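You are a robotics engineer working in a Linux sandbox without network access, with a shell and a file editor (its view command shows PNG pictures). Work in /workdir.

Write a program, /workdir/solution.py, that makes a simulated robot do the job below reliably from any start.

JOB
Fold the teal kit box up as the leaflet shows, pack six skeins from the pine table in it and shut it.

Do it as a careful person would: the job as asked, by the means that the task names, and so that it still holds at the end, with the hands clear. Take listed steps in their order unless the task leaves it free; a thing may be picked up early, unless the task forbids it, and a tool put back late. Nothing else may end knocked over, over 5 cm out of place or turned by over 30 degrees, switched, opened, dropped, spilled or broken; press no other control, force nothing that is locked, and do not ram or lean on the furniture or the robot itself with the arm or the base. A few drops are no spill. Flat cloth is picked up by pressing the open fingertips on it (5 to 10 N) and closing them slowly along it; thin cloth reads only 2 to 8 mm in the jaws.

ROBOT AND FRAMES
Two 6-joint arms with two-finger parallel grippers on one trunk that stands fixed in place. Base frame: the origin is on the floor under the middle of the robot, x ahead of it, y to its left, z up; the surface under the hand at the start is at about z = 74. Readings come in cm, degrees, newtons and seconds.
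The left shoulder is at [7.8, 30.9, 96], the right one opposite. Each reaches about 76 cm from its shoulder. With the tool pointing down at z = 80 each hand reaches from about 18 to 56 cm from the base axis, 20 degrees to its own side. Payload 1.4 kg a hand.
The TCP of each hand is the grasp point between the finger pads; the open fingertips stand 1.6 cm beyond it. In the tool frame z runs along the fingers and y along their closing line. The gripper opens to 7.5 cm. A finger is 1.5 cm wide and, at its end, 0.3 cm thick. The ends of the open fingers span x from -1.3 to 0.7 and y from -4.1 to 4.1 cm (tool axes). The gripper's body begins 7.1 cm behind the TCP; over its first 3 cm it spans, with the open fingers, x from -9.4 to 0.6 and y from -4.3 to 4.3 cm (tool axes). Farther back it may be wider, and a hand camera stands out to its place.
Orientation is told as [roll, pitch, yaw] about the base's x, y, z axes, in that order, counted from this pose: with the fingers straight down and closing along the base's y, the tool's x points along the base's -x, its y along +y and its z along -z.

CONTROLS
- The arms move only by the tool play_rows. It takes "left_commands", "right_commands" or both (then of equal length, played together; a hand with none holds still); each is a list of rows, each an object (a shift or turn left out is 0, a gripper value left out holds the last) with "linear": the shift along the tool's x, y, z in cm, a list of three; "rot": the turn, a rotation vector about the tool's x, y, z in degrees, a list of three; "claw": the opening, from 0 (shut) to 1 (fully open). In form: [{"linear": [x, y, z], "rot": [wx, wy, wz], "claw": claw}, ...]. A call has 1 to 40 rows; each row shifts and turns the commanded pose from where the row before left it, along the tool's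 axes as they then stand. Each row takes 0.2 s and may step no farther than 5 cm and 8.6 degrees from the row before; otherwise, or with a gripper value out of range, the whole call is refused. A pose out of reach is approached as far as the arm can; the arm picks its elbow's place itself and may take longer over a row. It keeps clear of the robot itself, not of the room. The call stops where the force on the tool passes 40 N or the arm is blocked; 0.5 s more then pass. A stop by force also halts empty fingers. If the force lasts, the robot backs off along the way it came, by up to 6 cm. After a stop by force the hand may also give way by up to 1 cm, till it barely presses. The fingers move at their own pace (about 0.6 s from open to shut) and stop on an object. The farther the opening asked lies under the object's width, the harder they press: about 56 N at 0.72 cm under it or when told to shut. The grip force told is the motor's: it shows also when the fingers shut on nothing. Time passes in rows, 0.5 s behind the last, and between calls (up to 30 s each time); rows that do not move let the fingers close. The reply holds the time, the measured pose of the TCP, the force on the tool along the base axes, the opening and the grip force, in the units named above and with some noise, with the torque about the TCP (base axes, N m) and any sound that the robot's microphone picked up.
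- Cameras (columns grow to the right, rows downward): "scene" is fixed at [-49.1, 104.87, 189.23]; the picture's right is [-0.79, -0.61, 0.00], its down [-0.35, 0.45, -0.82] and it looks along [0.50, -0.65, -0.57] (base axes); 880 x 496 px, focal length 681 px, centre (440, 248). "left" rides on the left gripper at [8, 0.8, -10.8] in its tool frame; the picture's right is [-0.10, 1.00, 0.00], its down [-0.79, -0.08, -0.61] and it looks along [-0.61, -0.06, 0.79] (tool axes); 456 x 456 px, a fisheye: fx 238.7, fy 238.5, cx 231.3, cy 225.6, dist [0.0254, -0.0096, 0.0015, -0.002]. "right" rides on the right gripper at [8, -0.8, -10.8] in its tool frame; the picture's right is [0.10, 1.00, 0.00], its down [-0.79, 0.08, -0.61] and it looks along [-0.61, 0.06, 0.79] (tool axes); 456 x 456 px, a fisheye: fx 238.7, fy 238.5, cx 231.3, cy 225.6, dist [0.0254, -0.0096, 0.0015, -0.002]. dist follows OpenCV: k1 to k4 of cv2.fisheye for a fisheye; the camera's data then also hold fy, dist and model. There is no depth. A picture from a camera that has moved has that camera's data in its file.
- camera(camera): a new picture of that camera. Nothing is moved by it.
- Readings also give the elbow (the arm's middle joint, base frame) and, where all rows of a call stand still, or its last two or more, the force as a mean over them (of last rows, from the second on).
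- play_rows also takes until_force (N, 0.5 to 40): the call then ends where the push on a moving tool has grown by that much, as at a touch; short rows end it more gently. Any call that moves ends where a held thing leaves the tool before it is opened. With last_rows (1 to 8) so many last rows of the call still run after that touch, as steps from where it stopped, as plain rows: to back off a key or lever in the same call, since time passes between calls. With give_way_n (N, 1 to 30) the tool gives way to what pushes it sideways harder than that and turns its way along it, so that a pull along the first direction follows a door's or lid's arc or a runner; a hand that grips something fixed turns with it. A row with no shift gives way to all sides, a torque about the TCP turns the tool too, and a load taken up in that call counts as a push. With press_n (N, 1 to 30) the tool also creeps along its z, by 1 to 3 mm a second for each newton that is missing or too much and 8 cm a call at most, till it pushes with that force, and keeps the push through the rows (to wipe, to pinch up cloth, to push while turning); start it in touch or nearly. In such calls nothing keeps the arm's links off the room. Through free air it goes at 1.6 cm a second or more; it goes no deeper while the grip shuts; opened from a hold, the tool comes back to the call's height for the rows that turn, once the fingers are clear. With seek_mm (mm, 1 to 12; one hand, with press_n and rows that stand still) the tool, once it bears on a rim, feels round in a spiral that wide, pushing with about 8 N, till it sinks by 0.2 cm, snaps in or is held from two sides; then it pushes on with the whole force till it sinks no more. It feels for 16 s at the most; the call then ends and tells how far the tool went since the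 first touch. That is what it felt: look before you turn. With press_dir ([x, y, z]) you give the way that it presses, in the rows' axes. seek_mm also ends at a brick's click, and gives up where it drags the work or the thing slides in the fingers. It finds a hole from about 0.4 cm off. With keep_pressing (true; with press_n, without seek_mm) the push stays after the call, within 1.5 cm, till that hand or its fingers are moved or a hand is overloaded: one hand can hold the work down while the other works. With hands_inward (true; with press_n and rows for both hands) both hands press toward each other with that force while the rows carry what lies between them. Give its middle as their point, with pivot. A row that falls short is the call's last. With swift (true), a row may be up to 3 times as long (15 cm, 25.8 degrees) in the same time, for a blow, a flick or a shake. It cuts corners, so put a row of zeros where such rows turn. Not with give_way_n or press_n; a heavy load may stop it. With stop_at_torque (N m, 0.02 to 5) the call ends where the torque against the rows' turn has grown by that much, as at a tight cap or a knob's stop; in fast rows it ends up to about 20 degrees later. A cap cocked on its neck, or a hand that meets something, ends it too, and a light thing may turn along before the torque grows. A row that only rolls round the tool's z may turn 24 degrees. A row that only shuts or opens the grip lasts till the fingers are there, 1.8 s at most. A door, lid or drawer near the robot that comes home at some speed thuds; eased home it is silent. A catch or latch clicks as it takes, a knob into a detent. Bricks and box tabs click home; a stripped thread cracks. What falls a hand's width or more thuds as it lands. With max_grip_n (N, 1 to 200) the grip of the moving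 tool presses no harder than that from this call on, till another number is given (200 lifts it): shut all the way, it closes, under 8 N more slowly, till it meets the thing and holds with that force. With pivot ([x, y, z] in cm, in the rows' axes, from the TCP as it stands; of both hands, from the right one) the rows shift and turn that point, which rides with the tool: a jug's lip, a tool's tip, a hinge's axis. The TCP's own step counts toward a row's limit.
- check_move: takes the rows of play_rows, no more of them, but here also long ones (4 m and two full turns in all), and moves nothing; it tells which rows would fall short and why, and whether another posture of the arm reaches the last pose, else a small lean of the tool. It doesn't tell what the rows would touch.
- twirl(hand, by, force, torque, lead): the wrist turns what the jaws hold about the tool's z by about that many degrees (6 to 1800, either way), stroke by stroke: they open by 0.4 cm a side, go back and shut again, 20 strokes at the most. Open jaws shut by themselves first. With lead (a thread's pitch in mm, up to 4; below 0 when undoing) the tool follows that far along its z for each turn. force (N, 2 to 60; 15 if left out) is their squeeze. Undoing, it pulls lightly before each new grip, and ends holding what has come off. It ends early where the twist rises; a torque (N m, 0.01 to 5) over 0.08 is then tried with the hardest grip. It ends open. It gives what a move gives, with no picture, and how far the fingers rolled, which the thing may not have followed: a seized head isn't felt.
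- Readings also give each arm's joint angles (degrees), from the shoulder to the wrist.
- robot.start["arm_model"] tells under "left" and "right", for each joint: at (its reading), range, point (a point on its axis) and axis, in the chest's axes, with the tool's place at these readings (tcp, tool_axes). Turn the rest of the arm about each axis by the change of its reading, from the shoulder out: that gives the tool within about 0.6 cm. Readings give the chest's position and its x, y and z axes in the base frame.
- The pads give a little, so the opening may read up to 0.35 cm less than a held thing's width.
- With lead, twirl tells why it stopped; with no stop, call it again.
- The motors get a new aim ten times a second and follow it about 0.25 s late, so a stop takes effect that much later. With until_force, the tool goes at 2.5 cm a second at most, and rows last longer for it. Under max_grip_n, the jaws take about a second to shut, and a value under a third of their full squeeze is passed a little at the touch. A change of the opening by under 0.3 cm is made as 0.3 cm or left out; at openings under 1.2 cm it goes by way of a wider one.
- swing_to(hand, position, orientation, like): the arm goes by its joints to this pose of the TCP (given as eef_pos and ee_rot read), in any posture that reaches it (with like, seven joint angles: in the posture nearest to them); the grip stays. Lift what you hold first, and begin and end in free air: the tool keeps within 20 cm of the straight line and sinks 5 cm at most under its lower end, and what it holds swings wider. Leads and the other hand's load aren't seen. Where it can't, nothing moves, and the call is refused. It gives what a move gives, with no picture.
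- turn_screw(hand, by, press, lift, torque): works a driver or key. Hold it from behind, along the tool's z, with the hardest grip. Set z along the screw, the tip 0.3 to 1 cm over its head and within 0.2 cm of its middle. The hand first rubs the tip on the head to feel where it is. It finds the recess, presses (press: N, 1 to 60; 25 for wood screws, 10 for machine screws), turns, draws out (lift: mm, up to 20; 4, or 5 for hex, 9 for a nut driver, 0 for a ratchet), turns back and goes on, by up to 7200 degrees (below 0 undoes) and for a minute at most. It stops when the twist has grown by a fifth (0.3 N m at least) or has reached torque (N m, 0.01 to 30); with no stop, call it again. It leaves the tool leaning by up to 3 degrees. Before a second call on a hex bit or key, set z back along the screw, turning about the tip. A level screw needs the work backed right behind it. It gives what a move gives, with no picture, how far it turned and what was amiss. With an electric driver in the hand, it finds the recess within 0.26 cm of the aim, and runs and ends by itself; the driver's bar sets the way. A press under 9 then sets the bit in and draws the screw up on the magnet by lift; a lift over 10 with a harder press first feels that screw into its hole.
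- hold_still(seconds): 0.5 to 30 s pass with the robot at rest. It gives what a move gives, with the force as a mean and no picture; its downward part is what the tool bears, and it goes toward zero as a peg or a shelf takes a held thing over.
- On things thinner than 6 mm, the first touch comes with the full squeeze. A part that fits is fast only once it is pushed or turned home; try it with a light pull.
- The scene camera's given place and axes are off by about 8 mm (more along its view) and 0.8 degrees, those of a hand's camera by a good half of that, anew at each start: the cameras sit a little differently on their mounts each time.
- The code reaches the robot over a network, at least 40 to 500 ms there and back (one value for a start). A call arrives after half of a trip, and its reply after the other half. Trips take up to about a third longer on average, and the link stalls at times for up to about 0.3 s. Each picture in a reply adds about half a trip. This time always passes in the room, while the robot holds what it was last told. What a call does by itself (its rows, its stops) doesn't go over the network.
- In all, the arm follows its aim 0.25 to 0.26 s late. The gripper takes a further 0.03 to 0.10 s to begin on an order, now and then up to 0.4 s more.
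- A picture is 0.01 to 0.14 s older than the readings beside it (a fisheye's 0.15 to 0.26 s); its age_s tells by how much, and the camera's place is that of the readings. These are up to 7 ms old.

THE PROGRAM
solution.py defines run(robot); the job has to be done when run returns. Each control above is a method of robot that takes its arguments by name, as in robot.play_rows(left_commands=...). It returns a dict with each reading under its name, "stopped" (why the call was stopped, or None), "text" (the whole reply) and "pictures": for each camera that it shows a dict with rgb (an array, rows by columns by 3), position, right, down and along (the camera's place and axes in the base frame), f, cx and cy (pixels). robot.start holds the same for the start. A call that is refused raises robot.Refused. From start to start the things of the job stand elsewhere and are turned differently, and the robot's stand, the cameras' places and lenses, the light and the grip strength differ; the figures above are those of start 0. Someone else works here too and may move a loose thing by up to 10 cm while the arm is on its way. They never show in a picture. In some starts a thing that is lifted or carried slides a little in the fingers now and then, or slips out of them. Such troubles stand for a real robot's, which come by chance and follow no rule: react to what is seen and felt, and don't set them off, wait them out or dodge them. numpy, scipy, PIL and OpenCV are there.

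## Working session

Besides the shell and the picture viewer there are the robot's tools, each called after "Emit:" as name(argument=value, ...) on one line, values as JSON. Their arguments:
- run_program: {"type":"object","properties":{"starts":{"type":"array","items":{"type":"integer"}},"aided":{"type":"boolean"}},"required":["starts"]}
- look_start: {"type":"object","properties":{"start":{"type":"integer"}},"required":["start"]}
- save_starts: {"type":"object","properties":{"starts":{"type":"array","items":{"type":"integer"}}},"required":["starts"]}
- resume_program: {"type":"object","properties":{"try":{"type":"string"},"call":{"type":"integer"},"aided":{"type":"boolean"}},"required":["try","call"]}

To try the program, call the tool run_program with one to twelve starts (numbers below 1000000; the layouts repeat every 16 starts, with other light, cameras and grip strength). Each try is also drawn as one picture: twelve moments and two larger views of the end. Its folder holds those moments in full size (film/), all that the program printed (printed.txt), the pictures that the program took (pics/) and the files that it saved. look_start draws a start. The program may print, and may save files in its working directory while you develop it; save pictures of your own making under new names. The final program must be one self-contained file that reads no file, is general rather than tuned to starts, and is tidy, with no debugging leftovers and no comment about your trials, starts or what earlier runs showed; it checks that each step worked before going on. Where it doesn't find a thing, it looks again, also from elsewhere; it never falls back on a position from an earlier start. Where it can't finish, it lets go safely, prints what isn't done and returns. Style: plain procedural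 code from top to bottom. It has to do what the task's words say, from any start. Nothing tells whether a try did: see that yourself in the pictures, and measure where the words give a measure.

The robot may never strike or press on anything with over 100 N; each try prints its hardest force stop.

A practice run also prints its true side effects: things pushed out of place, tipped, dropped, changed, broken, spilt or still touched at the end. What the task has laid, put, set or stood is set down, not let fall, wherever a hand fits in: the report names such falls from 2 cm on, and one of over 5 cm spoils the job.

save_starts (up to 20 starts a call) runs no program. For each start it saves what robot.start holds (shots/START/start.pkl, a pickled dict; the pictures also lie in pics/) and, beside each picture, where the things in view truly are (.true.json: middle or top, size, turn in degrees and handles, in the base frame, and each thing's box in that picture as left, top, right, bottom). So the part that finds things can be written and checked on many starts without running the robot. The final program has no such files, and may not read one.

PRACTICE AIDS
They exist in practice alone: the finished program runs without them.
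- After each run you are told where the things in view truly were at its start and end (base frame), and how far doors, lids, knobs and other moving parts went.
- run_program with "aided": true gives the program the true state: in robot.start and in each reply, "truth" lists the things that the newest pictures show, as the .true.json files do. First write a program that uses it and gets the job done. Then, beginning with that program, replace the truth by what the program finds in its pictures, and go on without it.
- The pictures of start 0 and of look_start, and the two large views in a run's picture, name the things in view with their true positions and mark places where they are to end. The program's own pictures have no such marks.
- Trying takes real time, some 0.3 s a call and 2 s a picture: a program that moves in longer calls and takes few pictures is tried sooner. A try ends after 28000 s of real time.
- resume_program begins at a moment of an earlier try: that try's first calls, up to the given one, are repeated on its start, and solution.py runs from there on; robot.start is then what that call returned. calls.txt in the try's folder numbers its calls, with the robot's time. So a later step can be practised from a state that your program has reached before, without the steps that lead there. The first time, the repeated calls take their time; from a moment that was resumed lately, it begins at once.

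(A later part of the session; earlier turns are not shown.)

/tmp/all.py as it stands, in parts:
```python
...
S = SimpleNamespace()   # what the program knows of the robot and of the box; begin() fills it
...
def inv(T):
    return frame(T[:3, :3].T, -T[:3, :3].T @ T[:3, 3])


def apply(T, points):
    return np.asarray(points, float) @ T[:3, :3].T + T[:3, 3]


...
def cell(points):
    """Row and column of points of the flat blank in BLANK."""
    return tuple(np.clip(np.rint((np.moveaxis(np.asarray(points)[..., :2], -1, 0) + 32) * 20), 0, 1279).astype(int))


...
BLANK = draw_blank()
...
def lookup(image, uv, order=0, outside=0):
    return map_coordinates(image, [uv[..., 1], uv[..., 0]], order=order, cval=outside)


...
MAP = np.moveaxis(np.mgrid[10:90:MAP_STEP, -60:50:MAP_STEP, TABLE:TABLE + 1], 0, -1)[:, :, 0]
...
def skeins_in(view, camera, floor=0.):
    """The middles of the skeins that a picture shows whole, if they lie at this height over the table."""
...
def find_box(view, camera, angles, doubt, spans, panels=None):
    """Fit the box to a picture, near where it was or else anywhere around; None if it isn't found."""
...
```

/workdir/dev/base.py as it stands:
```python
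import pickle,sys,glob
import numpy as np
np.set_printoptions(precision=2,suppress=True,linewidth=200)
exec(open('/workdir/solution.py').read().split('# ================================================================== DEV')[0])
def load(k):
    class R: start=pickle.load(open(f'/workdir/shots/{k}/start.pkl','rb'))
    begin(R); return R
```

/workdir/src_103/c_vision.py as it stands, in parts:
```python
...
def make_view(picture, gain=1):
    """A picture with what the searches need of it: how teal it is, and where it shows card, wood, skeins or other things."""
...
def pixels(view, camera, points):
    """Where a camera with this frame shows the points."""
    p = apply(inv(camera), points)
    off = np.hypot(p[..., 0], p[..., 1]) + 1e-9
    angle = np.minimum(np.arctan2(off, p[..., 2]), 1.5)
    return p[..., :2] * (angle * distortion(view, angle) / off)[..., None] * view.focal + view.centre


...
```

View /workdir/tmp/v.png

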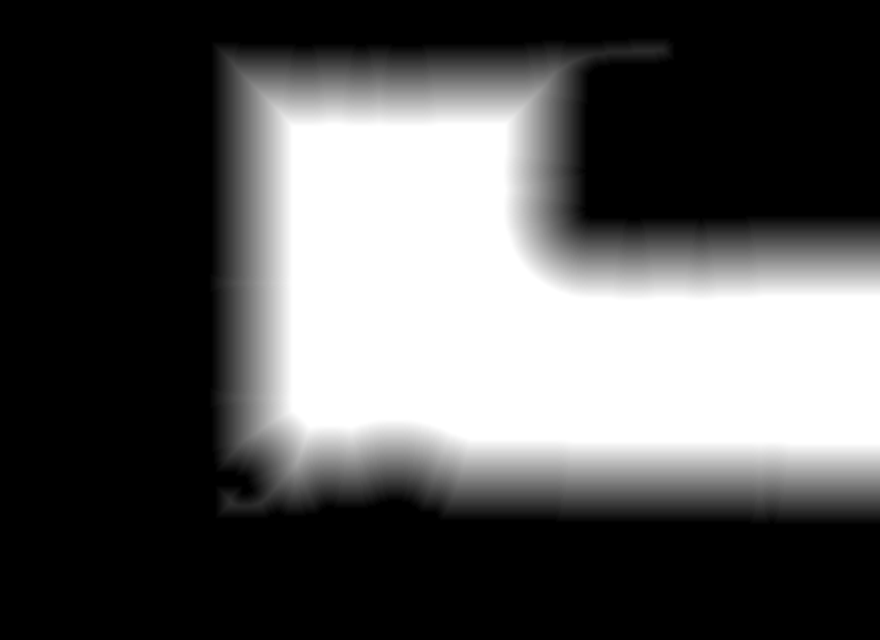

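```bash
cd /workdir; sed -n 1,50p src/c_vision.py; sed -n 155,200p src/c_vision.py; cat > tmp/r2.py <<'E'
exec(open('/workdir/dev/base.py').read())
from PIL import Image
load(0)
d=pickle.load(open('/workdir/runs/104_start4000/state_failed_get_ready.pkl','rb')); vars(S).update(d[1])
sh=pickle.load(open('/workdir/runs/104_start4000/shots.pkl','rb'))
ims=[]
for x in sh[:16]:
    if 'balance' in x['at']: continue
    v=make_view(x['pic'],S.hand[x['s']].gain)
    im=np.array(x['pic']['rgb']).copy()
    m=(v.wood|v.red)
    im[m]=im[m]*.6+np.array([0,0,100])
    uv=pixels(v,x['camera'],np.array([[30,20,74.],[30,0,74]]))
    for u in uv:
        if np.isfinite(u).all() and abs(u).max()<1000: cv2.circle(im,tuple(int(t) for t in u),5,(255,0,0),1)
    ims.append(cv2.resize(im,(300,300)))
print(len(ims))
while len(ims)%5: ims.append(ims[0]*0)
Image.fromarray(np.vstack([np.hstack(ims[i:i+5]) for i in range(0,len(ims),5)])).save('/workdir/tmp/v.png')
E
python3 tmp/r2.py
```

```text
# ------------------------------------------------------------------ pictures

def make_view(picture, gain=1):
    """A picture with what the searches need of it: how teal it is, and where it shows card, wood, skeins or other things."""
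    rgb = cv2.GaussianBlur(np.float32(picture['rgb'] * gain), (0, 0), .6)
    red, green, blue = np.moveaxis(rgb, -1, 0)
    level = rgb.mean(-1) + 12
    teal = (green + blue) / 2 - red
    card = (green - red > .27 * level) & (blue - green < .45 * teal + 4) & (blue > red - 2)
    wood = (red - blue > .4 * level) & (green - blue > .35 * (red - blue)) & (red > .95 * green)
    wool = red - green > .75 * level
    core = binary_fill_holes(wool) & ~wool & wood
    wood &= ~core & (level > .42 * np.median(level[wood]))
    other = cv2.morphologyEx((~card & ~wood).astype(np.uint8), cv2.MORPH_OPEN, cv2.getStructuringElement(cv2.MORPH_ELLIPSE, (11, 11)))
    axes = np.array([picture['right'], picture['down'], picture['along']]).T
    return SimpleNamespace(rgb=rgb, teal=teal, card=card, wood=wood, other=cv2.dilate(other, np.ones((3, 3))) > 0,
                           red=wool | core, core=core, pink=(red - green > .6 * level) & (blue - green > .08 * level),
                           pose=frame(Rotation.from_matrix(axes).as_matrix(), picture['position']), dist=picture['dist'],
                           focal=np.array([picture['f'], picture['fy']]), centre=np.array([picture['cx'], picture['cy']]))


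def distortion(view, angle):
    return 1 + sum(k * angle ** (2 * n + 2) for n, k in enumerate(view.dist))


def pixels(view, camera, points):
    """Where a camera with this frame shows the points."""
    p = apply(inv(camera), points)
    off = np.hypot(p[..., 0], p[..., 1]) + 1e-9
    angle = np.minimum(np.arctan2(off, p[..., 2]), 1.5)
    return p[..., :2] * (angle * distortion(view, angle) / off)[..., None] * view.focal + view.centre


def rays(view, camera, uv):
    xy = (uv - view.centre) / view.focal
    angle = bent = np.linalg.norm(xy, axis=-1) + 1e-9
    for _ in range(5):
        angle = bent / distortion(view, angle)
    return np.concatenate([xy * (np.sin(angle) / bent)[..., None], np.cos(angle)[..., None]], -1) @ camera[:3, :3].T


def lookup(image, uv, order=0, outside=0):
    return map_coordinates(image, [uv[..., 1], uv[..., 0]], order=order, cval=outside)


def expected_edges(view, camera, angles, panels=None):
    """The points where a camera (in box axes) should see a teal face end, with their pixels and the way out in the picture."""
    pick = slice(None) if panels is None else np.isin(EDGES.panel, panels)
    edges = expected_edges(view, camera, angles)
    seen = ~lookup(view.other, edges.uv)
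    return np.sum((find_edges(view, edges, 2)[1] - .3)[seen]) - judge_faces(view, camera, angles)[1].sum()


MAP_STEP = .25
MAP = np.moveaxis(np.mgrid[10:90:MAP_STEP, -60:50:MAP_STEP, TABLE:TABLE + 1], 0, -1)[:, :, 0]
SKEIN_RADIUS, SKEIN_HEIGHT = 2.4, 2.7


def on_map(image, points):
    """The values of a map of the table at these points."""
    return lookup(image, (np.asarray(points)[..., 1::-1] - MAP[0, 0, 1::-1]) / MAP_STEP, 1)


def skeins_in(view, camera, floor=0.):
    """The middles of the skeins that a picture shows whole, if they lie at this height over the table."""
    uv = pixels(view, camera, MAP + Z * (floor + SKEIN_HEIGHT / 2))
    wool = (lookup(view.red.astype(np.float32), uv, 1) > .5).astype(np.uint8)
    for outline in cv2.findContours(wool, cv2.RETR_EXTERNAL, cv2.CHAIN_APPROX_SIMPLE)[0]:
        single = cv2.minEnclosingCircle(outline)[1] * MAP_STEP < 1.8 * SKEIN_RADIUS
        cv2.fillPoly(wool, [cv2.convexHull(outline) if single else outline], 1)
    pink, depth, found = lookup(view.pink, uv), distance_transform_edt(wool) * MAP_STEP, []
    while depth.max() > .85 * SKEIN_RADIUS:
        radius = depth.max()
        off = np.linalg.norm(MAP - MAP[np.unravel_index(depth.argmax(), depth.shape)], axis=-1)
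        core = np.maximum(depth - radius + .5, 0) * (off < SKEIN_RADIUS)
        if radius < 1.35 * SKEIN_RADIUS and pink[off < SKEIN_RADIUS].mean() > .35:
            found.append(np.tensordot(core, MAP, 2) / core.sum())
        depth[off < 1.5 * SKEIN_RADIUS] = 0
    return found


def cores_in(view):
    """The pixels of the yellow cores in the skeins' tops."""
    _, _, stats, middles = cv2.connectedComponentsWithStats(np.uint8(view.core))
    return middles[1:][stats[1:, cv2.CC_STAT_AREA] > 40]
14
```

View /workdir/tmp/v.png

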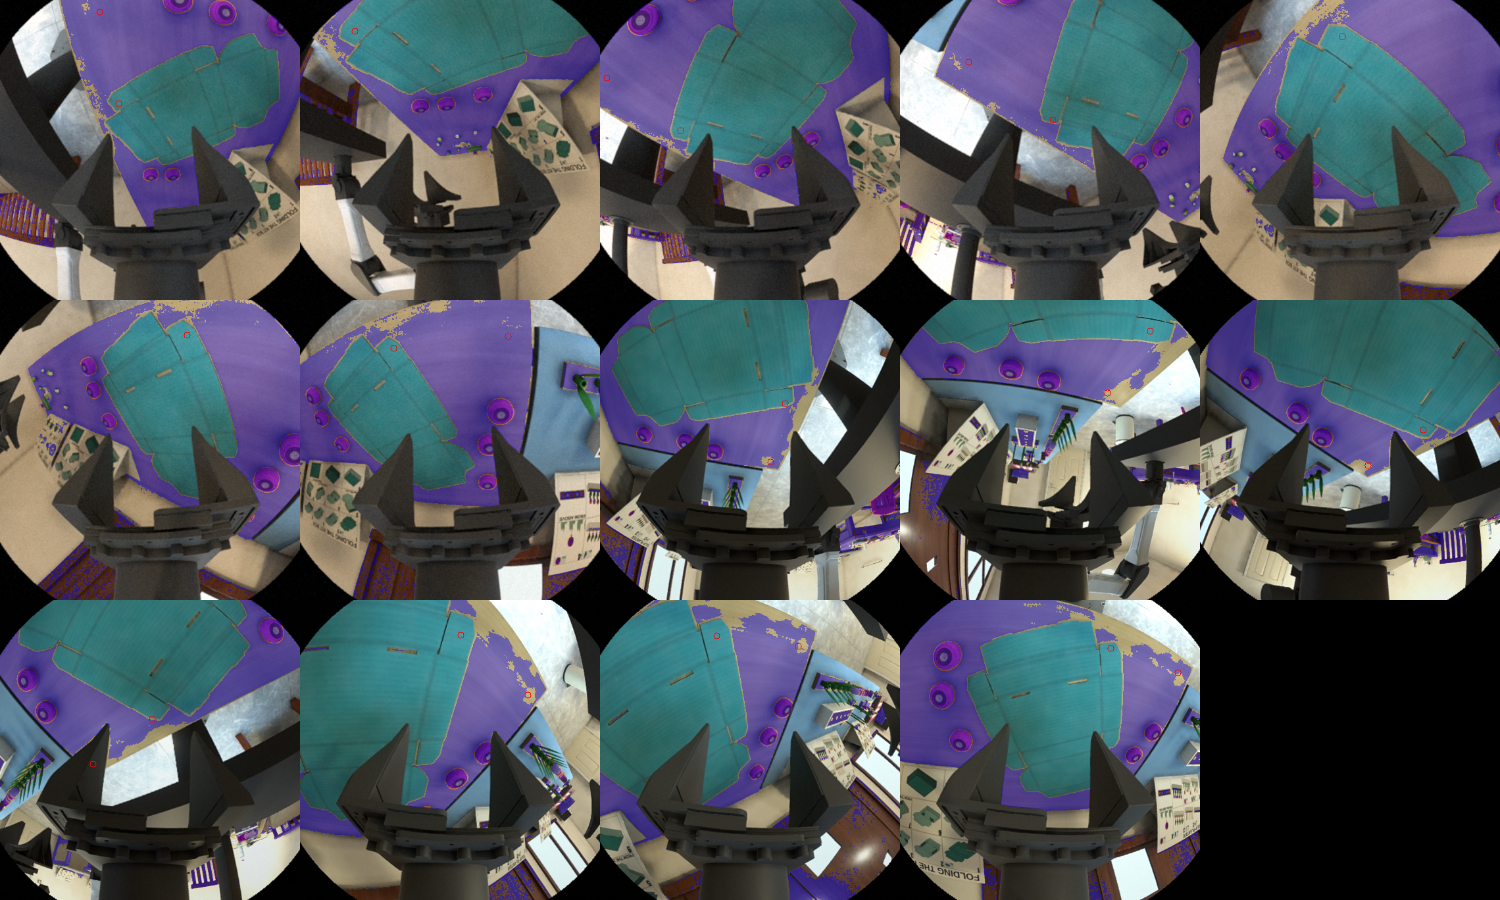

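```bash
cd /workdir
cat > tmp/r3.py <<'E'
exec(open('/workdir/dev/base.py').read())
from PIL import Image
from multiprocessing import Pool
load(0)
def one(f):
    d=pickle.load(open(f,'rb')); vars(S).update(d[1])
    sh=pickle.load(open(f.rsplit('/',1)[0]+'/shots.pkl','rb'))
    out=[]
    for x in [x for x in sh[:18] if 'calibrate' in x['at'] and 'balance' not in x['at']]:
        v=make_view(x['pic'],S.hand[x['s']].gain)
        fit=None
        S.box=sh[18]['box']
        cam=x['camera']
        fit=find_box(v,cam,{},(.01, .01, 2, 4), (30, 20, 12, 8, 5, 3, 2.5, 2.5))
        if fit:
            uv=pixels(v,S.box@fit.camera,MAP)
            out.append((np.uint8(np.clip(np.stack([lookup(v.rgb[...,c],uv) for c in range(3)],-1),0,255)), lookup(cv2.morphologyEx(np.uint8(v.wood | v.red), cv2.MORPH_CLOSE, np.ones((5, 5))),uv)))
    return f.split('/')[3], S.box, out, S.room
fs=sorted(glob.glob('/workdir/runs/09[058]*/state_get_ready.pkl')+glob.glob('/workdir/runs/085*/state_get_ready.pkl'))+['/workdir/runs/104_start4000/state_failed_get_ready.pkl','/workdir/runs/104_start4004/state_get_ready.pkl']
with Pool(4) as p: res=p.map(one,fs)
pickle.dump(res,open('/workdir/tmp/maps.pkl','wb')); print(len(res),[len(r[2]) for r in res])
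E
nproc; time python3 tmp/r3.py
python3 - <<'E'
import difflib
def L(f):
    r=[l.split() for l in open(f)]; r=[x for x in r if x[0].isdigit()]
    return [x[3] for x in r],[float(x[1]) for x in r]
a,ta=L('/workdir/runs/103_start4004/calls.txt'); b,tb=L('/workdir/runs/104_start4004/calls.txt')
for op in difflib.SequenceMatcher(None,a,b,autojunk=False).get_opcodes():
    if op[0]!='equal': print(op, ta[min(op[1],len(ta)-1)])
E
grep MARK runs/104_start4004/log.txt | cut -c1-60
```

```text
2
50 [14, 14, 14, 14, 15, 14, 14, 14, 14, 14, 14, 14, 14, 14, 14, 14, 14, 14, 14, 15, 14, 14, 14, 14, 14, 14, 14, 14, 14, 15, 14, 14, 15, 14, 14, 14, 14, 14, 14, 14, 14, 14, 14, 14, 14, 14, 14, 14, 14, 14]
('delete', 2, 21, 2, 2) 5.8
('replace', 36, 52, 17, 18) 49.8
('delete', 125, 138, 91, 91) 182.6
('delete', 142, 194, 95, 95) 211.4
('insert', 224, 224, 125, 127) 324.6
('delete', 240, 241, 143, 143) 349.5
('delete', 289, 290, 191, 191) 435.8
('delete', 392, 394, 293, 293) 633.3
('insert', 438, 438, 337, 338) 721.3
('delete', 450, 451, 350, 350) 743.8
('insert', 650, 650, 549, 593) 1165.3
('insert', 718, 718, 661, 662) 1261.2
('delete', 719, 728, 663, 663) 1262.3
('replace', 733, 734, 668, 669) 1284.0
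('delete', 824, 827, 759, 759) 1413.5
('insert', 844, 844, 776, 779) 1443.0
MARK get_ready call 123 time 181.9 | 
MARK fold_sides call 210 time 334.7 | sR=90 beR=-42 feR=-42 
MARK fold_front_ears call 252 time 425.8 | sR=92 beR=-42 feR
MARK start_front call 268 time 456.1 | sR=90 beR=-42 feR=88 
MARK lock_front call 313 time 528.5 | sR=90 beR=-42 feR=89 s
MARK fold_back_ears call 369 time 651.5 | sR=89 beR=89 feR=8
MARK start_back call 385 time 686.1 | sR=90 beR=88 feR=89 sL
MARK fold_left_wing call 452 time 829.2 | sR=90 beR=89 feR=8
MARK fold_right_wing call 506 time 946.8 | sR=90 beR=89 feR=
MARK fold_flap call 530 time 998.5 | sR=90 beR=89 feR=89 sL=
MARK pack call 799 time 1394.5 | sR=90 beR=89 feR=89 sL=89 f
MARK shut call 838 time 1480.5 | sR=90 beR=90 feR=90 sL=90 f
real	0m52.385s
user	1m23.721s
sys	0m4.370s
```

```bash
cd /workdir; awk '{printf "%s:%s:%s ", $1,$2,substr($4,1,2)}' runs/103_start4004/calls.txt | cut -c1-3000; echo; ls runs/103_start4004/pics | grep png | head -50 | tr '\n' ' '; echo; sed -n 1,90p runs/104_start4004/log.txt | cut -c1-170
```

```text
1:2.2:pl 2:3.1:sw 3:5.8:pl 4:6.7:sw 5:9.3:pl 6:9.5:ca 7:9.8:ca 8:12.5:pl 9:12.7:ca 10:14.9:pl 11:15.1:ca 12:16.7:pl 13:16.9:ca 14:18.2:ho 15:18.4:ca 16:22.6:pl 17:22.8:ca 18:25.1:pl 19:25.2:ca 20:27.5:pl 21:27.6:ca 22:29.9:pl 23:30.8:sw 24:33.5:pl 25:33.8:ca 26:34.0:ca 27:36.3:pl 28:36.5:ca 29:38.7:pl 30:38.9:ca 31:40.6:pl 32:40.7:ca 33:45.0:pl 34:45.1:ca 35:47.4:pl 36:47.6:ca 37:49.8:pl 38:50.0:ca 39:52.2:pl 40:53.1:sw 41:56.3:pl 42:56.5:ca 43:56.7:ca 44:59.0:pl 45:59.1:ca 46:61.4:pl 47:61.6:ca 48:63.2:pl 49:63.4:ca 50:67.4:pl 51:67.6:ca 52:69.8:pl 53:70.0:ca 54:72.2:pl 55:72.4:ca 56:74.7:pl 57:75.5:sw 58:78.2:pl 59:78.4:ca 60:78.7:ca 61:81.0:pl 62:81.1:ca 63:83.4:pl 64:83.5:ca 65:85.2:pl 66:85.4:ca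 67:89.6:pl 68:89.8:ca 69:92.0:pl 70:92.2:ca 71:94.5:pl 72:94.6:ca 73:96.9:pl 74:97.8:sw 75:101.3:pl 76:103.8:pl 77:105.5:pl 78:108.8:pl 79:109.7:sw 80:112.4:pl 81:114.9:pl 82:116.8:pl 83:119.5:pl 84:120.4:sw 85:123.3:pl 86:123.4:ca 87:125.6:pl 88:126.5:sw 89:128.6:pl 90:128.8:ca 91:131.0:pl 92:131.9:sw 93:134.0:pl 94:134.2:ca 95:136.4:pl 96:137.3:sw 97:139.4:pl 98:139.6:ca 99:141.8:pl 100:142.7:sw 101:144.7:pl 102:144.9:ca 103:146.6:pl 104:147.8:pl 105:148.9:pl 106:151.8:pl 107:152.9:pl 108:155.1:pl 109:156.6:pl 110:157.7:pl 111:159.2:pl 112:161.2:pl 113:162.1:sw 114:164.8:pl 115:165.0:ca 116:166.7:pl 117:167.9:pl 118:169.0:pl 119:171.7:pl 120:172.8:pl 121:175.6:pl 122:177.1:pl 123:178.1:pl 124:179.6:pl 125:181.7:pl 126:182.6:sw 127:185.5:pl 128:185.7:ca 129:187.4:pl 130:188.7:pl 131:189.9:pl 132:195.4:pl 133:196.5:pl 134:197.6:pl 135:198.9:pl 136:200.3:pl 137:201.2:sw 138:203.3:pl 139:206.0:pl 140:206.9:sw 141:209.0:pl 142:209.2:ca 143:211.4:pl 144:212.3:sw 145:214.4:pl 146:214.6:ca 147:216.8:pl 148:217.7:sw 149:219.7:pl 150:219.9:ca 151:222.1:pl 152:223.0:sw 153:225.1:pl 154:225.3:ca 155:227.5:pl 156:228.3:sw 157:231.2:pl 158:231.4:ca 159:233.0:pl 160:234.3:pl 161:235.2:pl 162:236.1:pl 163:236.9:pl 164:238.5:pl 165:239.5:pl 166:240.6:pl 167:241.9:pl 168:243.4:pl 169:244.3:sw 170:246.4:pl 171:249.9:pl 172:250.8:sw 173:252.9:pl 174:253.1:ca 175:255.3:pl 176:256.2:sw 177:258.3:pl 178:258.5:ca 179:260.7:pl 180:261.6:sw 181:263.6:pl 182:263.9:ca 183:266.1:pl 184:267.0:sw 185:269.1:pl 186:269.2:ca 187:271.4:pl 188:272.3:sw 189:275.2:pl 190:275.4:ca 191:276.6:ho 192:276.8:ca 193:278.5:pl 194:279.8:pl 195:280.7:pl 196:281.5:pl 197:282.4:pl 198:283.7:pl 199:286.6:pl 200:287.7:pl 201:291.0:pl 202:292.5:pl 203:293.6:pl 204:295.1:pl 205:297.1:pl 206:298.0:sw 207:300.1:pl 208:300.3:ca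 209:302.5:pl 210:303.4:sw 211:305.5:pl 212:305.6:ca 213:307.9:pl 214:308.7:sw 215:310.8:pl 216:311.0:ca 217:313.2:pl 218:314.3:sw 219:316.4:pl 220:316.6:ca 221:318.8:pl 222:319.7:sw 223:322.4:pl 224:322.5:ca 225:324.6:pl 226:325.9:pl 227:327.6:pl 228:330.3:pl 229:330.4:ca 230:331.9:pl 231:333.2:pl 232:334.7:pl 233:337.0:pl 234:338.0:pl 235:339.1:pl 236:340.2:pl 237:341.5:pl 238:343.0:pl 239:345.3:pl 240:348.0:ho 241:349.5:pl 242:350.6:pl 243:351.8:pl 244:353.5:pl 245:355.6:pl 246:

000_left.png 000_right.png 000_scene.png 007_left.png 008_left.png 011_left.png 013_left.png 015_left.png 018_left.png 020_left.png 023_left.png 025_left.png 030_right.png 031_right.png 034_right.png 036_right.png 038_right.png 041_right.png 043_right.png 045_right.png 050_left.png 051_left.png 054_left.png 056_left.png 058_left.png 061_left.png 063_left.png 065_left.png 070_right.png 071_right.png 074_right.png 076_right.png 078_right.png 081_right.png 083_right.png 085_right.png 104_left.png 108_right.png 113_left.png 118_right.png 122_left.png 138_left.png 153_left.png 169_left.png 173_right.png 178_left.png 182_right.png 187_left.png 204_left.png 209_right.png 
1 travel:581<home:632 L -7.03,26.78,18.94 e-0.0,-0.2,-0.1 F0,0,0 o7.5 | box 41.4,-5.2,74.1,-28.0,0.0 
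3 travel:581<home:632 R -7.07,26.60,18.69 e-0.1,-0.4,-0.3 F0,0,2 o7.5 | 
5 travel:581<calibrate:741 L -1.09,5.90,19.98 e-0.1,-0.1,-0.0 F-0,0,1 o7.5 | 
8 travel:581<calibrate:741 L -1.64,5.66,17.96 e0.0,0.2,-0.0 F0,-0,-1 o7.5 | 
10 travel:581<calibrate:741 L -0.94,11.77,16.02 e-0.0,-0.1,0.0 F-1,0,2 o7.5 | 
12 travel:581<calibrate:741 L -12.67,6.43,15.91 e0.3,-0.2,-0.1 F-0,0,1 o7.5 | 
14 travel:581<calibrate:741 L -5.53,6.50,10.01 e0.2,0.1,0.0 F-0,0,1 o7.5 | 
16 travel:581<calibrate:741 L -8.90,8.01,14.05 e0.2,0.1,0.1 F-0,0,0 o7.5 | 
18 wait:608<calibrate:744 L -8.97,7.98,13.98 e0.1,0.1,-0.0 F-0,0,0 o7.5 | 
20 travel:581<calibrate:741 L -13.87,15.55,15.95 e-0.0,0.0,-0.1 F-0,-0,-0 o7.5 | 
22 travel:581<home:632 L -27.87,24.46,19.17 e-0.2,-0.1,0.2 F-0,0,-1 o7.5 | 
24 travel:581<calibrate:741 R -5.20,0.27,19.89 e-0.1,0.0,-0.1 F-0,0,1 o7.5 | 
27 travel:581<calibrate:741 R -4.78,-10.44,17.55 e0.0,0.1,-0.5 F-0,1,1 o7.5 | 
29 travel:581<calibrate:741 R 1.23,-8.47,16.13 e0.0,-0.0,0.1 F0,-1,-2 o7.5 | 
31 travel:581<calibrate:741 R -8.74,0.18,15.81 e0.0,0.0,-0.2 F-0,0,2 o7.5 | 
33 travel:581<calibrate:741 R -5.51,-6.73,10.38 e0.3,-0.3,0.4 F-0,-0,-0 o7.5 | 
35 travel:581<calibrate:741 R -5.81,-2.81,14.05 e0.1,-0.0,0.1 F0,0,0 o7.5 | 
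37 travel:581<calibrate:741 R -1.10,4.79,15.99 e0.0,-0.0,-0.0 F0,0,-1 o7.5 | 
39 travel:581<home:632 R 1.11,21.24,19.01 e0.2,-0.0,0.0 F-0,0,-0 o7.5 | 
   CAL [7, 7] [] 0.58 41.2,-5.1,-27.7 -0.2,1.3,-1.6,5.5,-1.4,2.9,1.7,0.6,-0.6 0.4,0.1,0.8,-0.8,1.5,2.6,-0.1,-0.1,0.2
41 travel:581<touch_floor:727 L -3.06,5.88,9.38 e-0.1,-0.1,0.4 F-0,-0,2 o0.0 | 
42 touch_floor:728<calibrate L -3.27,6.08,-0.33 e-0.3,0.1,-0.1 F-0,0,-1 o0.0 | 
43 rise:615<touch_floor:730 L -3.17,5.91,9.12 e-0.2,-0.1,0.1 F0,-0,2 o0.0 | box 41.4,-5.2,74.2,-28.0,0.0 
44 travel:581<home:632 L -23.33,24.40,19.21 e-0.3,0.2,0.2 F0,-0,1 o7.5 | 
46 travel:581<touch_floor:727 R -3.15,6.19,9.07 e-0.1,0.2,0.1 F0,-0,1 o0.0 | 
47 touch_floor:728<calibrate R -3.26,6.35,0.16 e-0.3,0.3,0.4 F0,-1,-4 o0.0 | box 41.4,-5.2,74.1,-28.0,0.0 
48 rise:615<touch_floor:730 R -3.44,6.27,9.16 e-0.4,0.3,0.2 F1,1,3 o0.0 | box 41.4,-5.2,74.2,-28.0,0.0 
49 travel:581<home:632 R 1.78,23.96,19.36 e-0.2,0.3,0.4 F0,-0,0 o7.5 | 
   CAL [7, 7] ['-0.33', '0.16'] 0.59 41.2,-5.2,-27.8 -0.3,1.1,-1.3,5.5,-1.4,2.7,1.8,0.6,-0.2 0.3,0.0,0.8,-0.7,1.5,2.6,-0.1,-0.1,0.2
51 travel:581<find_skeins:817 L -18.77,21.93,18.93 e-0.1,-0.1,-0.1 F0,0,1 o7.5 | 
53 travel:581<home:632 L -23.35,24.18,19.06 e-0.2,0.0,0.1 F0,0,0 o7.5 | 
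55 travel:581<find_skeins:817 R 3.00,18.54,19.17 e0.2,-0.1,0.2 F-0,0,-2 o7.5 | 
57 travel:581<home:632 R 2.24,23.45,19.14 e0.2,-0.2,0.1 F-0,0,-1 o7.5 | 
59 travel:581<find_skeins:817 L -2.61,23.78,17.08 e-0.0,0.1,0.1 F-0,-0,0 o7.5 | 
61 travel:581<home:632 L -23.30,24.07,18.94 e-0.1,-0.1,-0.1 F0,0,0 o7.5 | 
63 travel:581<find_skeins:817 R 13.20,6.52,17.13 e-0.1,0.1,0.1 F-0,0,1 o7.5 | 
65 travel:581<home:632 R 1.94,23.58,18.99 e-0.1,-0.0,-0.0 F-0,0,0 o7.5 | 
   SKEINS 39.3,-27.5 45.6,17.8 47.5,-34.1 56.2,-32.0 62.1,11.2 65.0,3.6
67 travel:581<take_skein:938 L -6.65,22.39,8.46 e-0.1,-0.1,0.2 F-0,0,1 o7.5 | 
   GRASP 45.7,17.5,74.0 7.5,20.0,0.0
69 travel:581<grasp_skein:925 L -6.31,22.27,8.34 e0.0,-0.0,0.0 F0,0,-0 o7.5 | 
70 grasp_skein:926<take_skein L -6.46,22.24,4.21 e-0.1,-0.0,-0.1 F-1,-0,1 o7.5 | 
71 grasp_skein:928<take_skein L -6.35,22.23,1.23 e-0.0,-0.1,-0.1 F-1,-0,1 o7.5 | 
72 grip:600<grasp_skein:929 L -6.55,22.21,1.10 e-0.2,-0.1,-0.2 F-1,-0,2 o4.7 | 
73 grasp_skein:932<take_skein L -6.45,22.17,4.58 e-0.1,-0.1,-0.0 F-0,0,1 o4.7 | 
74 clear:1005<work L -21.55,17.19,4.99 e-0.2,-0.0,0.1 F0,-0,-1 o4.7 | 
75 clear:1006<work L -21.56,17.10,1.52 e-0.2,-0.1,0.3 F1,0,-3 o4.7 | 
76 grip:600<release_skein:948 L -21.56,17.13,1.44 e-0.2,-0.1,0.2 F0,0,-1 o7.5 | 
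77 rise:615<release_skein:949 L -21.27,17.15,9.11 e0.1,-0.1,0.1 F0,0,-0 o7.5 | 
78 travel:581<home:632 L -23.27,24.09,18.90 e-0.1,-0.1,-0.1 F0,-0,1 o7.5 | 
80 travel:581<take_skein:938 L 9.16,23.50,8.71 e0.2,-0.2,0.4 F-0,0,-0 o7.5 | 
   GRASP 61.9,10.7,74.0 7.5,28.0,0.0
82 travel:581<grasp_skein:925 L 8.88,23.11,8.30 e-0.1,-0.1,0.0 F-1,-0,1 o7.5 | 
83 grasp_skein:926<take_skein L 10.52,23.66,4.78 e0.2,0.1,0.5 F0,-0,-1 o7.5 | 
84 settle:593<grasp_skein:927 L 10.37,23.58,4.43 e0.1,0.1,0.1 F0,0,-1 o7.5 | 
85 grasp_skein:928<take_skein L 11.06,23.79,0.98 e-0.2,0.0,-0.3 F-0,-0,0 o7.5 | 
86 grip:600<grasp_skein:929 L 11.25,23.86,1.03 e0.0,0.1,-0.3 F-1,-0,0 o4.7 | 
87 grasp_skein:932<take_skein L 9.92,23.37,4.40 e-0.3,-0.1,-0.2 F0,0,0 o4.7 | 
88 clear:1005<work L -15.37,20.31,4.96 e-0.2,-0.2,0.1 F0,0,-1 o4.7 | 
89 clear:1006<work L -15.35,20.30,1.28 e-0.2,-0.2,0.0 F0,0,-2 o4.7 | 
90 grip:600<release_skein:948 L -15.57,20.33,0.94 e-0.4,-0.2,-0.3 F-0,0,1 o7.5 | 
91 rise:615<release_skein:949 L -15.35,20.37,8.97 e-0.2,-0.1,-0.0 F-0,-0,2 o7.5 | 
92 travel:581<home:632 L -23.20,24.21,19.00 e-0.0,0.0,-0.0 F-0,-0,2 o7.5 | 
94 travel:581<take_skein:938 L 14.09,18.55,8.62 e0.3,-0.0,0.3 F0,0,-1 o7.5 | 
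   GRASP 65.1,3.0,74.0 7.5,42.0,0.0
96 travel:581<grasp_skein:925 L 14.18,18.08,8.36 e0.0,-0.1,0.1 F-0,-0,0 o7.5 | 
97 grasp_skein:926<take_skein L 16.20,18.17,4.70 e0.1,-0.1,0.4 F1,0,-1 o7.5 | 
98 settle:593<grasp_skein:927 L 16.19,18.33,4.26 e0.1,0.0,-0.0 F0,-0,-1 o7.5 | 
99 grasp_skein:928<take_skein L 17.76,18.32,1.21 e0.1,-0.0,-0.1 F-1,0,0 o7.5 | 
100 grip:600<grasp_skein:929 L 17.77,18.33,1.10 e0.1,-0.0,-0.2 F0,0,-1 o4.7 | 
101 grasp_skein:932<take_skein L 15.53,18.32,3.96 e-0.5,0.0,-0.6 F-1,-0,1 o4.7 | 
102 clear:1005<work L -9.21,23.87,4.93 e-0.2,0.1,0.0 F-1,-0,2 o4.7 | 
103 clear:1006<work L -9.24,23.85,1.39 e-0.3,0.1,0.1 F0,0,-1 o4.7 | 
104 grip:600<release_skein:948 L -9.42,23.79,1.09 e-0.4,0.0,-0.2 F-0,-0,1 o7.5 | 
105 rise:615<release_skein:949 L -8.95,23.97,8.85 e0.0,0.2,-0.1 F-1,-1,2 o7.5 | 
106 travel:581<home:632 L -23.26,24.13,18.94 e-0.1,-0.0,-0.1 F0,-0,2 o7.5 | 
108 travel:581<find_skeins:817 L -18.73,22.04,18.94 e-0.1,0.0,-0.1 F-0,-0,1 o7.5 | 
110 travel:581<home:632 L -23.22,24.11,18.92 e-0.1,-0.1,-0.1 F-0,-0,1 o7.5 | 
112 travel:581<find_skeins:817 R 2.62,18.65,18.77 e-0.2,-0.0,-0.2 F0,0,2 o7.5 | 
114 travel:581<home:632 R 1.90,23.64,19.03 e-0.1,0.0,0.0 F0,0,1 o7.5 | 
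116 travel:581<find_skeins:817 L -2.63,23.72,17.04 e-0.1,0.0,0.0 F-1,-0,1 o7.5 | 
118 travel:581<home:632 L -23.32,24.31,18.92 e-0.2,0.1,-0.1 F0,-0,2 o7.5 | 
120 travel:581<find_skeins:817 R 12.98,6.27,17.04 e-0.3,-0.1,0.0 F-0,1,2 o7.5 | 
122 travel:581<home:632 R 1.90,23.66,19.07 e-0.1,0.1,0.1 F-0,0,0 o7.5 | 
   SKEINS 29.5,20.4 36.4,20.3 39.2,-27.5 42.4,20.8 47.5,-34.0 56.2,-32.0
MARK get_ready call 123 time 181.9 | 
124 travel:581<hold_floor:1074 L 0.25,3.93,10.86 e0.2,-0.1,-0.1 F-1,0,1 o0.0 | 
126 wait:608<look:776 L 0.03,3.97,11.01 e0.0,-0.0,0.0 F-0,-0,0 o0.0 | 
   LOOK#27 L confirm_place:1026<hold_floor True 41.2,-5.2,-27.9 true 41.4,-5.2,74.2,-28.0,0.0 fit 125/0.84/0.00/0.12
128 hold_floor:1076<bend_side L -0.12,3.81,1.18 e-0.1,-0.2,-0.0 F-0,1,1 o0.0 | 
```

```bash
cd /workdir; ls runs/103_start4004/pics | grep png | sed -n 44,62p | tr '\n' ' '; cat > tmp/r4.py <<'E'
exec(open('/workdir/dev/base.py').read())
import json
from PIL import Image
fs=[f for f in sorted(glob.glob('/workdir/runs/103_start4004/pics/*_left.png')) if 120<int(f.split('/')[-1][:3])<240]
ims=[]
for f in fs:
    j=json.load(open(f[:-4]+'.json')); j['rgb']=np.array(Image.open(f).convert('RGB'))
    if j['position'][0]<45: continue
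    v=make_view(j); print(f[-12:], np.array(j['position']), [p[:2].round(1) for p in skeins_in(v,v.pose)])
    im=j['rgb'].copy(); cv2.putText(im,f[-12:],(5,20),0,.7,(255,255,255),2); ims.append(im)
Image.fromarray(np.hstack(ims[-4:])).save('/workdir/tmp/v.png')
E
python3 tmp/r4.py
```

```text
169_left.png 173_right.png 178_left.png 182_right.png 187_left.png 204_left.png 209_right.png 213_left.png 217_right.png 222_left.png 224_left.png 241_left.png 246_right.png 250_left.png 254_right.png 259_left.png 264_right.png 294_right.png 298_right.png 138_left.png [46.57 13.93 89.64] [array([64.2,  8.4]), array([67.6, -0.1])]
153_left.png [49.07  9.93 87.02] [array([69. , -0.7]), array([ 56.9, -40. ]), array([ 56.2, -35.9])]
187_left.png [54.94 10.15 85.16] [array([76.6,  0.3])]
222_left.png [55.18 10.33 85.39] [array([77.8, -0.4])]
224_left.png [55.19 10.32 85.4 ] [array([74.9,  1.1])]
```

View /workdir/tmp/v.png

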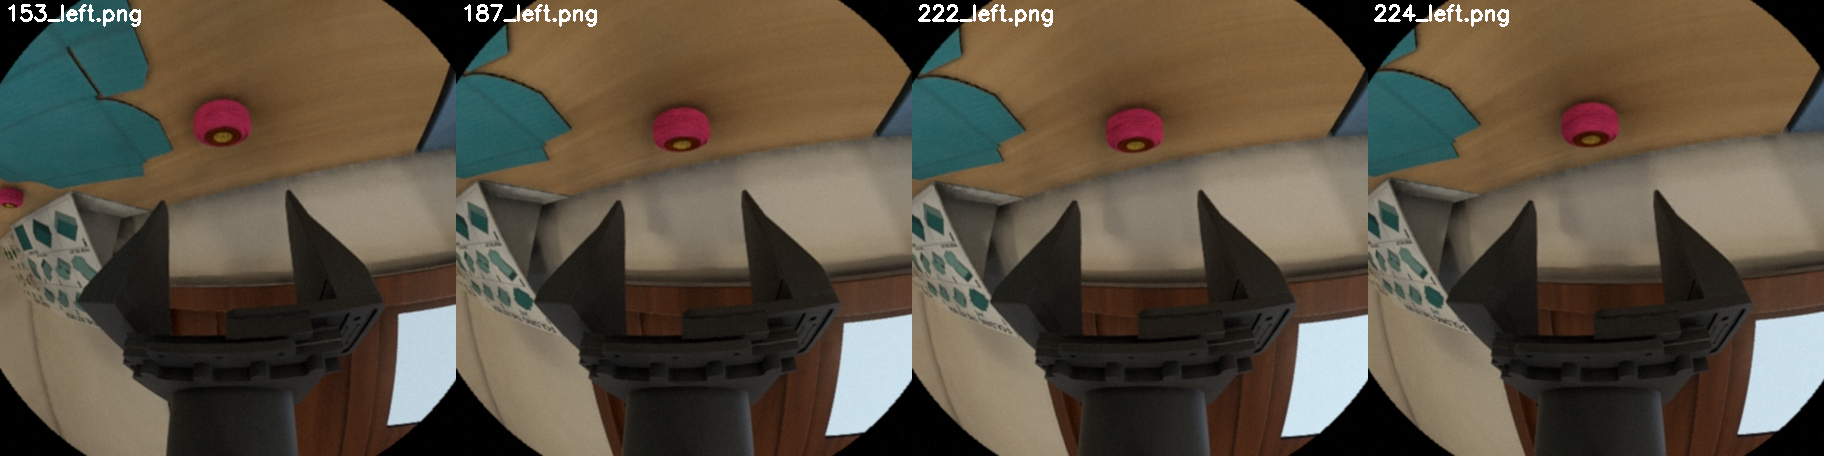

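```bash
cd /workdir; cat > tmp/r5.py <<'E'
exec(open('/workdir/dev/base.py').read())
from PIL import Image
res=pickle.load(open('/workdir/tmp/maps.pkl','rb'))
def free_of(box,votes,share):
    blank = cv2.dilate(np.uint8(BLANK[cell(apply(inv(box), MAP))] >= 0), np.ones((7, 7)))
    free = cv2.morphologyEx(blank | (votes >= np.maximum(1, share * cv2.dilate(votes, np.ones((13, 13))))), cv2.MORPH_OPEN, np.ones((9, 9)))
    parts = label(free)[0]
    return binary_fill_holes(parts == np.bincount(parts[free > 0]).argmax())
ims=[]
for name,box,out,room in res:
    votes=np.sum([o[1] for o in out],0).astype(float)
    a=free_of(box,votes,.35); b=free_of(box,votes,.2)
    im=np.zeros(a.shape+(3,),np.uint8); im[...]=(votes*12)[...,None]; im[b&~a]=(0,255,0); im[a&~b]=(255,0,0)
    im[cv2.morphologyEx(np.uint8(a),cv2.MORPH_GRADIENT,np.ones((2,2)))>0]=(255,255,0)
    im=cv2.resize(im[::-1,::-1],(220,160),interpolation=cv2.INTER_AREA); cv2.putText(im,name.split('start')[1],(2,12),0,.45,(255,255,255),1); ims.append(im)
while len(ims)%8: ims.append(ims[0]*0)
Image.fromarray(np.vstack([np.hstack(ims[i:i+8]) for i in range(0,len(ims),8)])).save('/workdir/tmp/v.png')
E
python3 tmp/r5.py
```

```text
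(no output)
```

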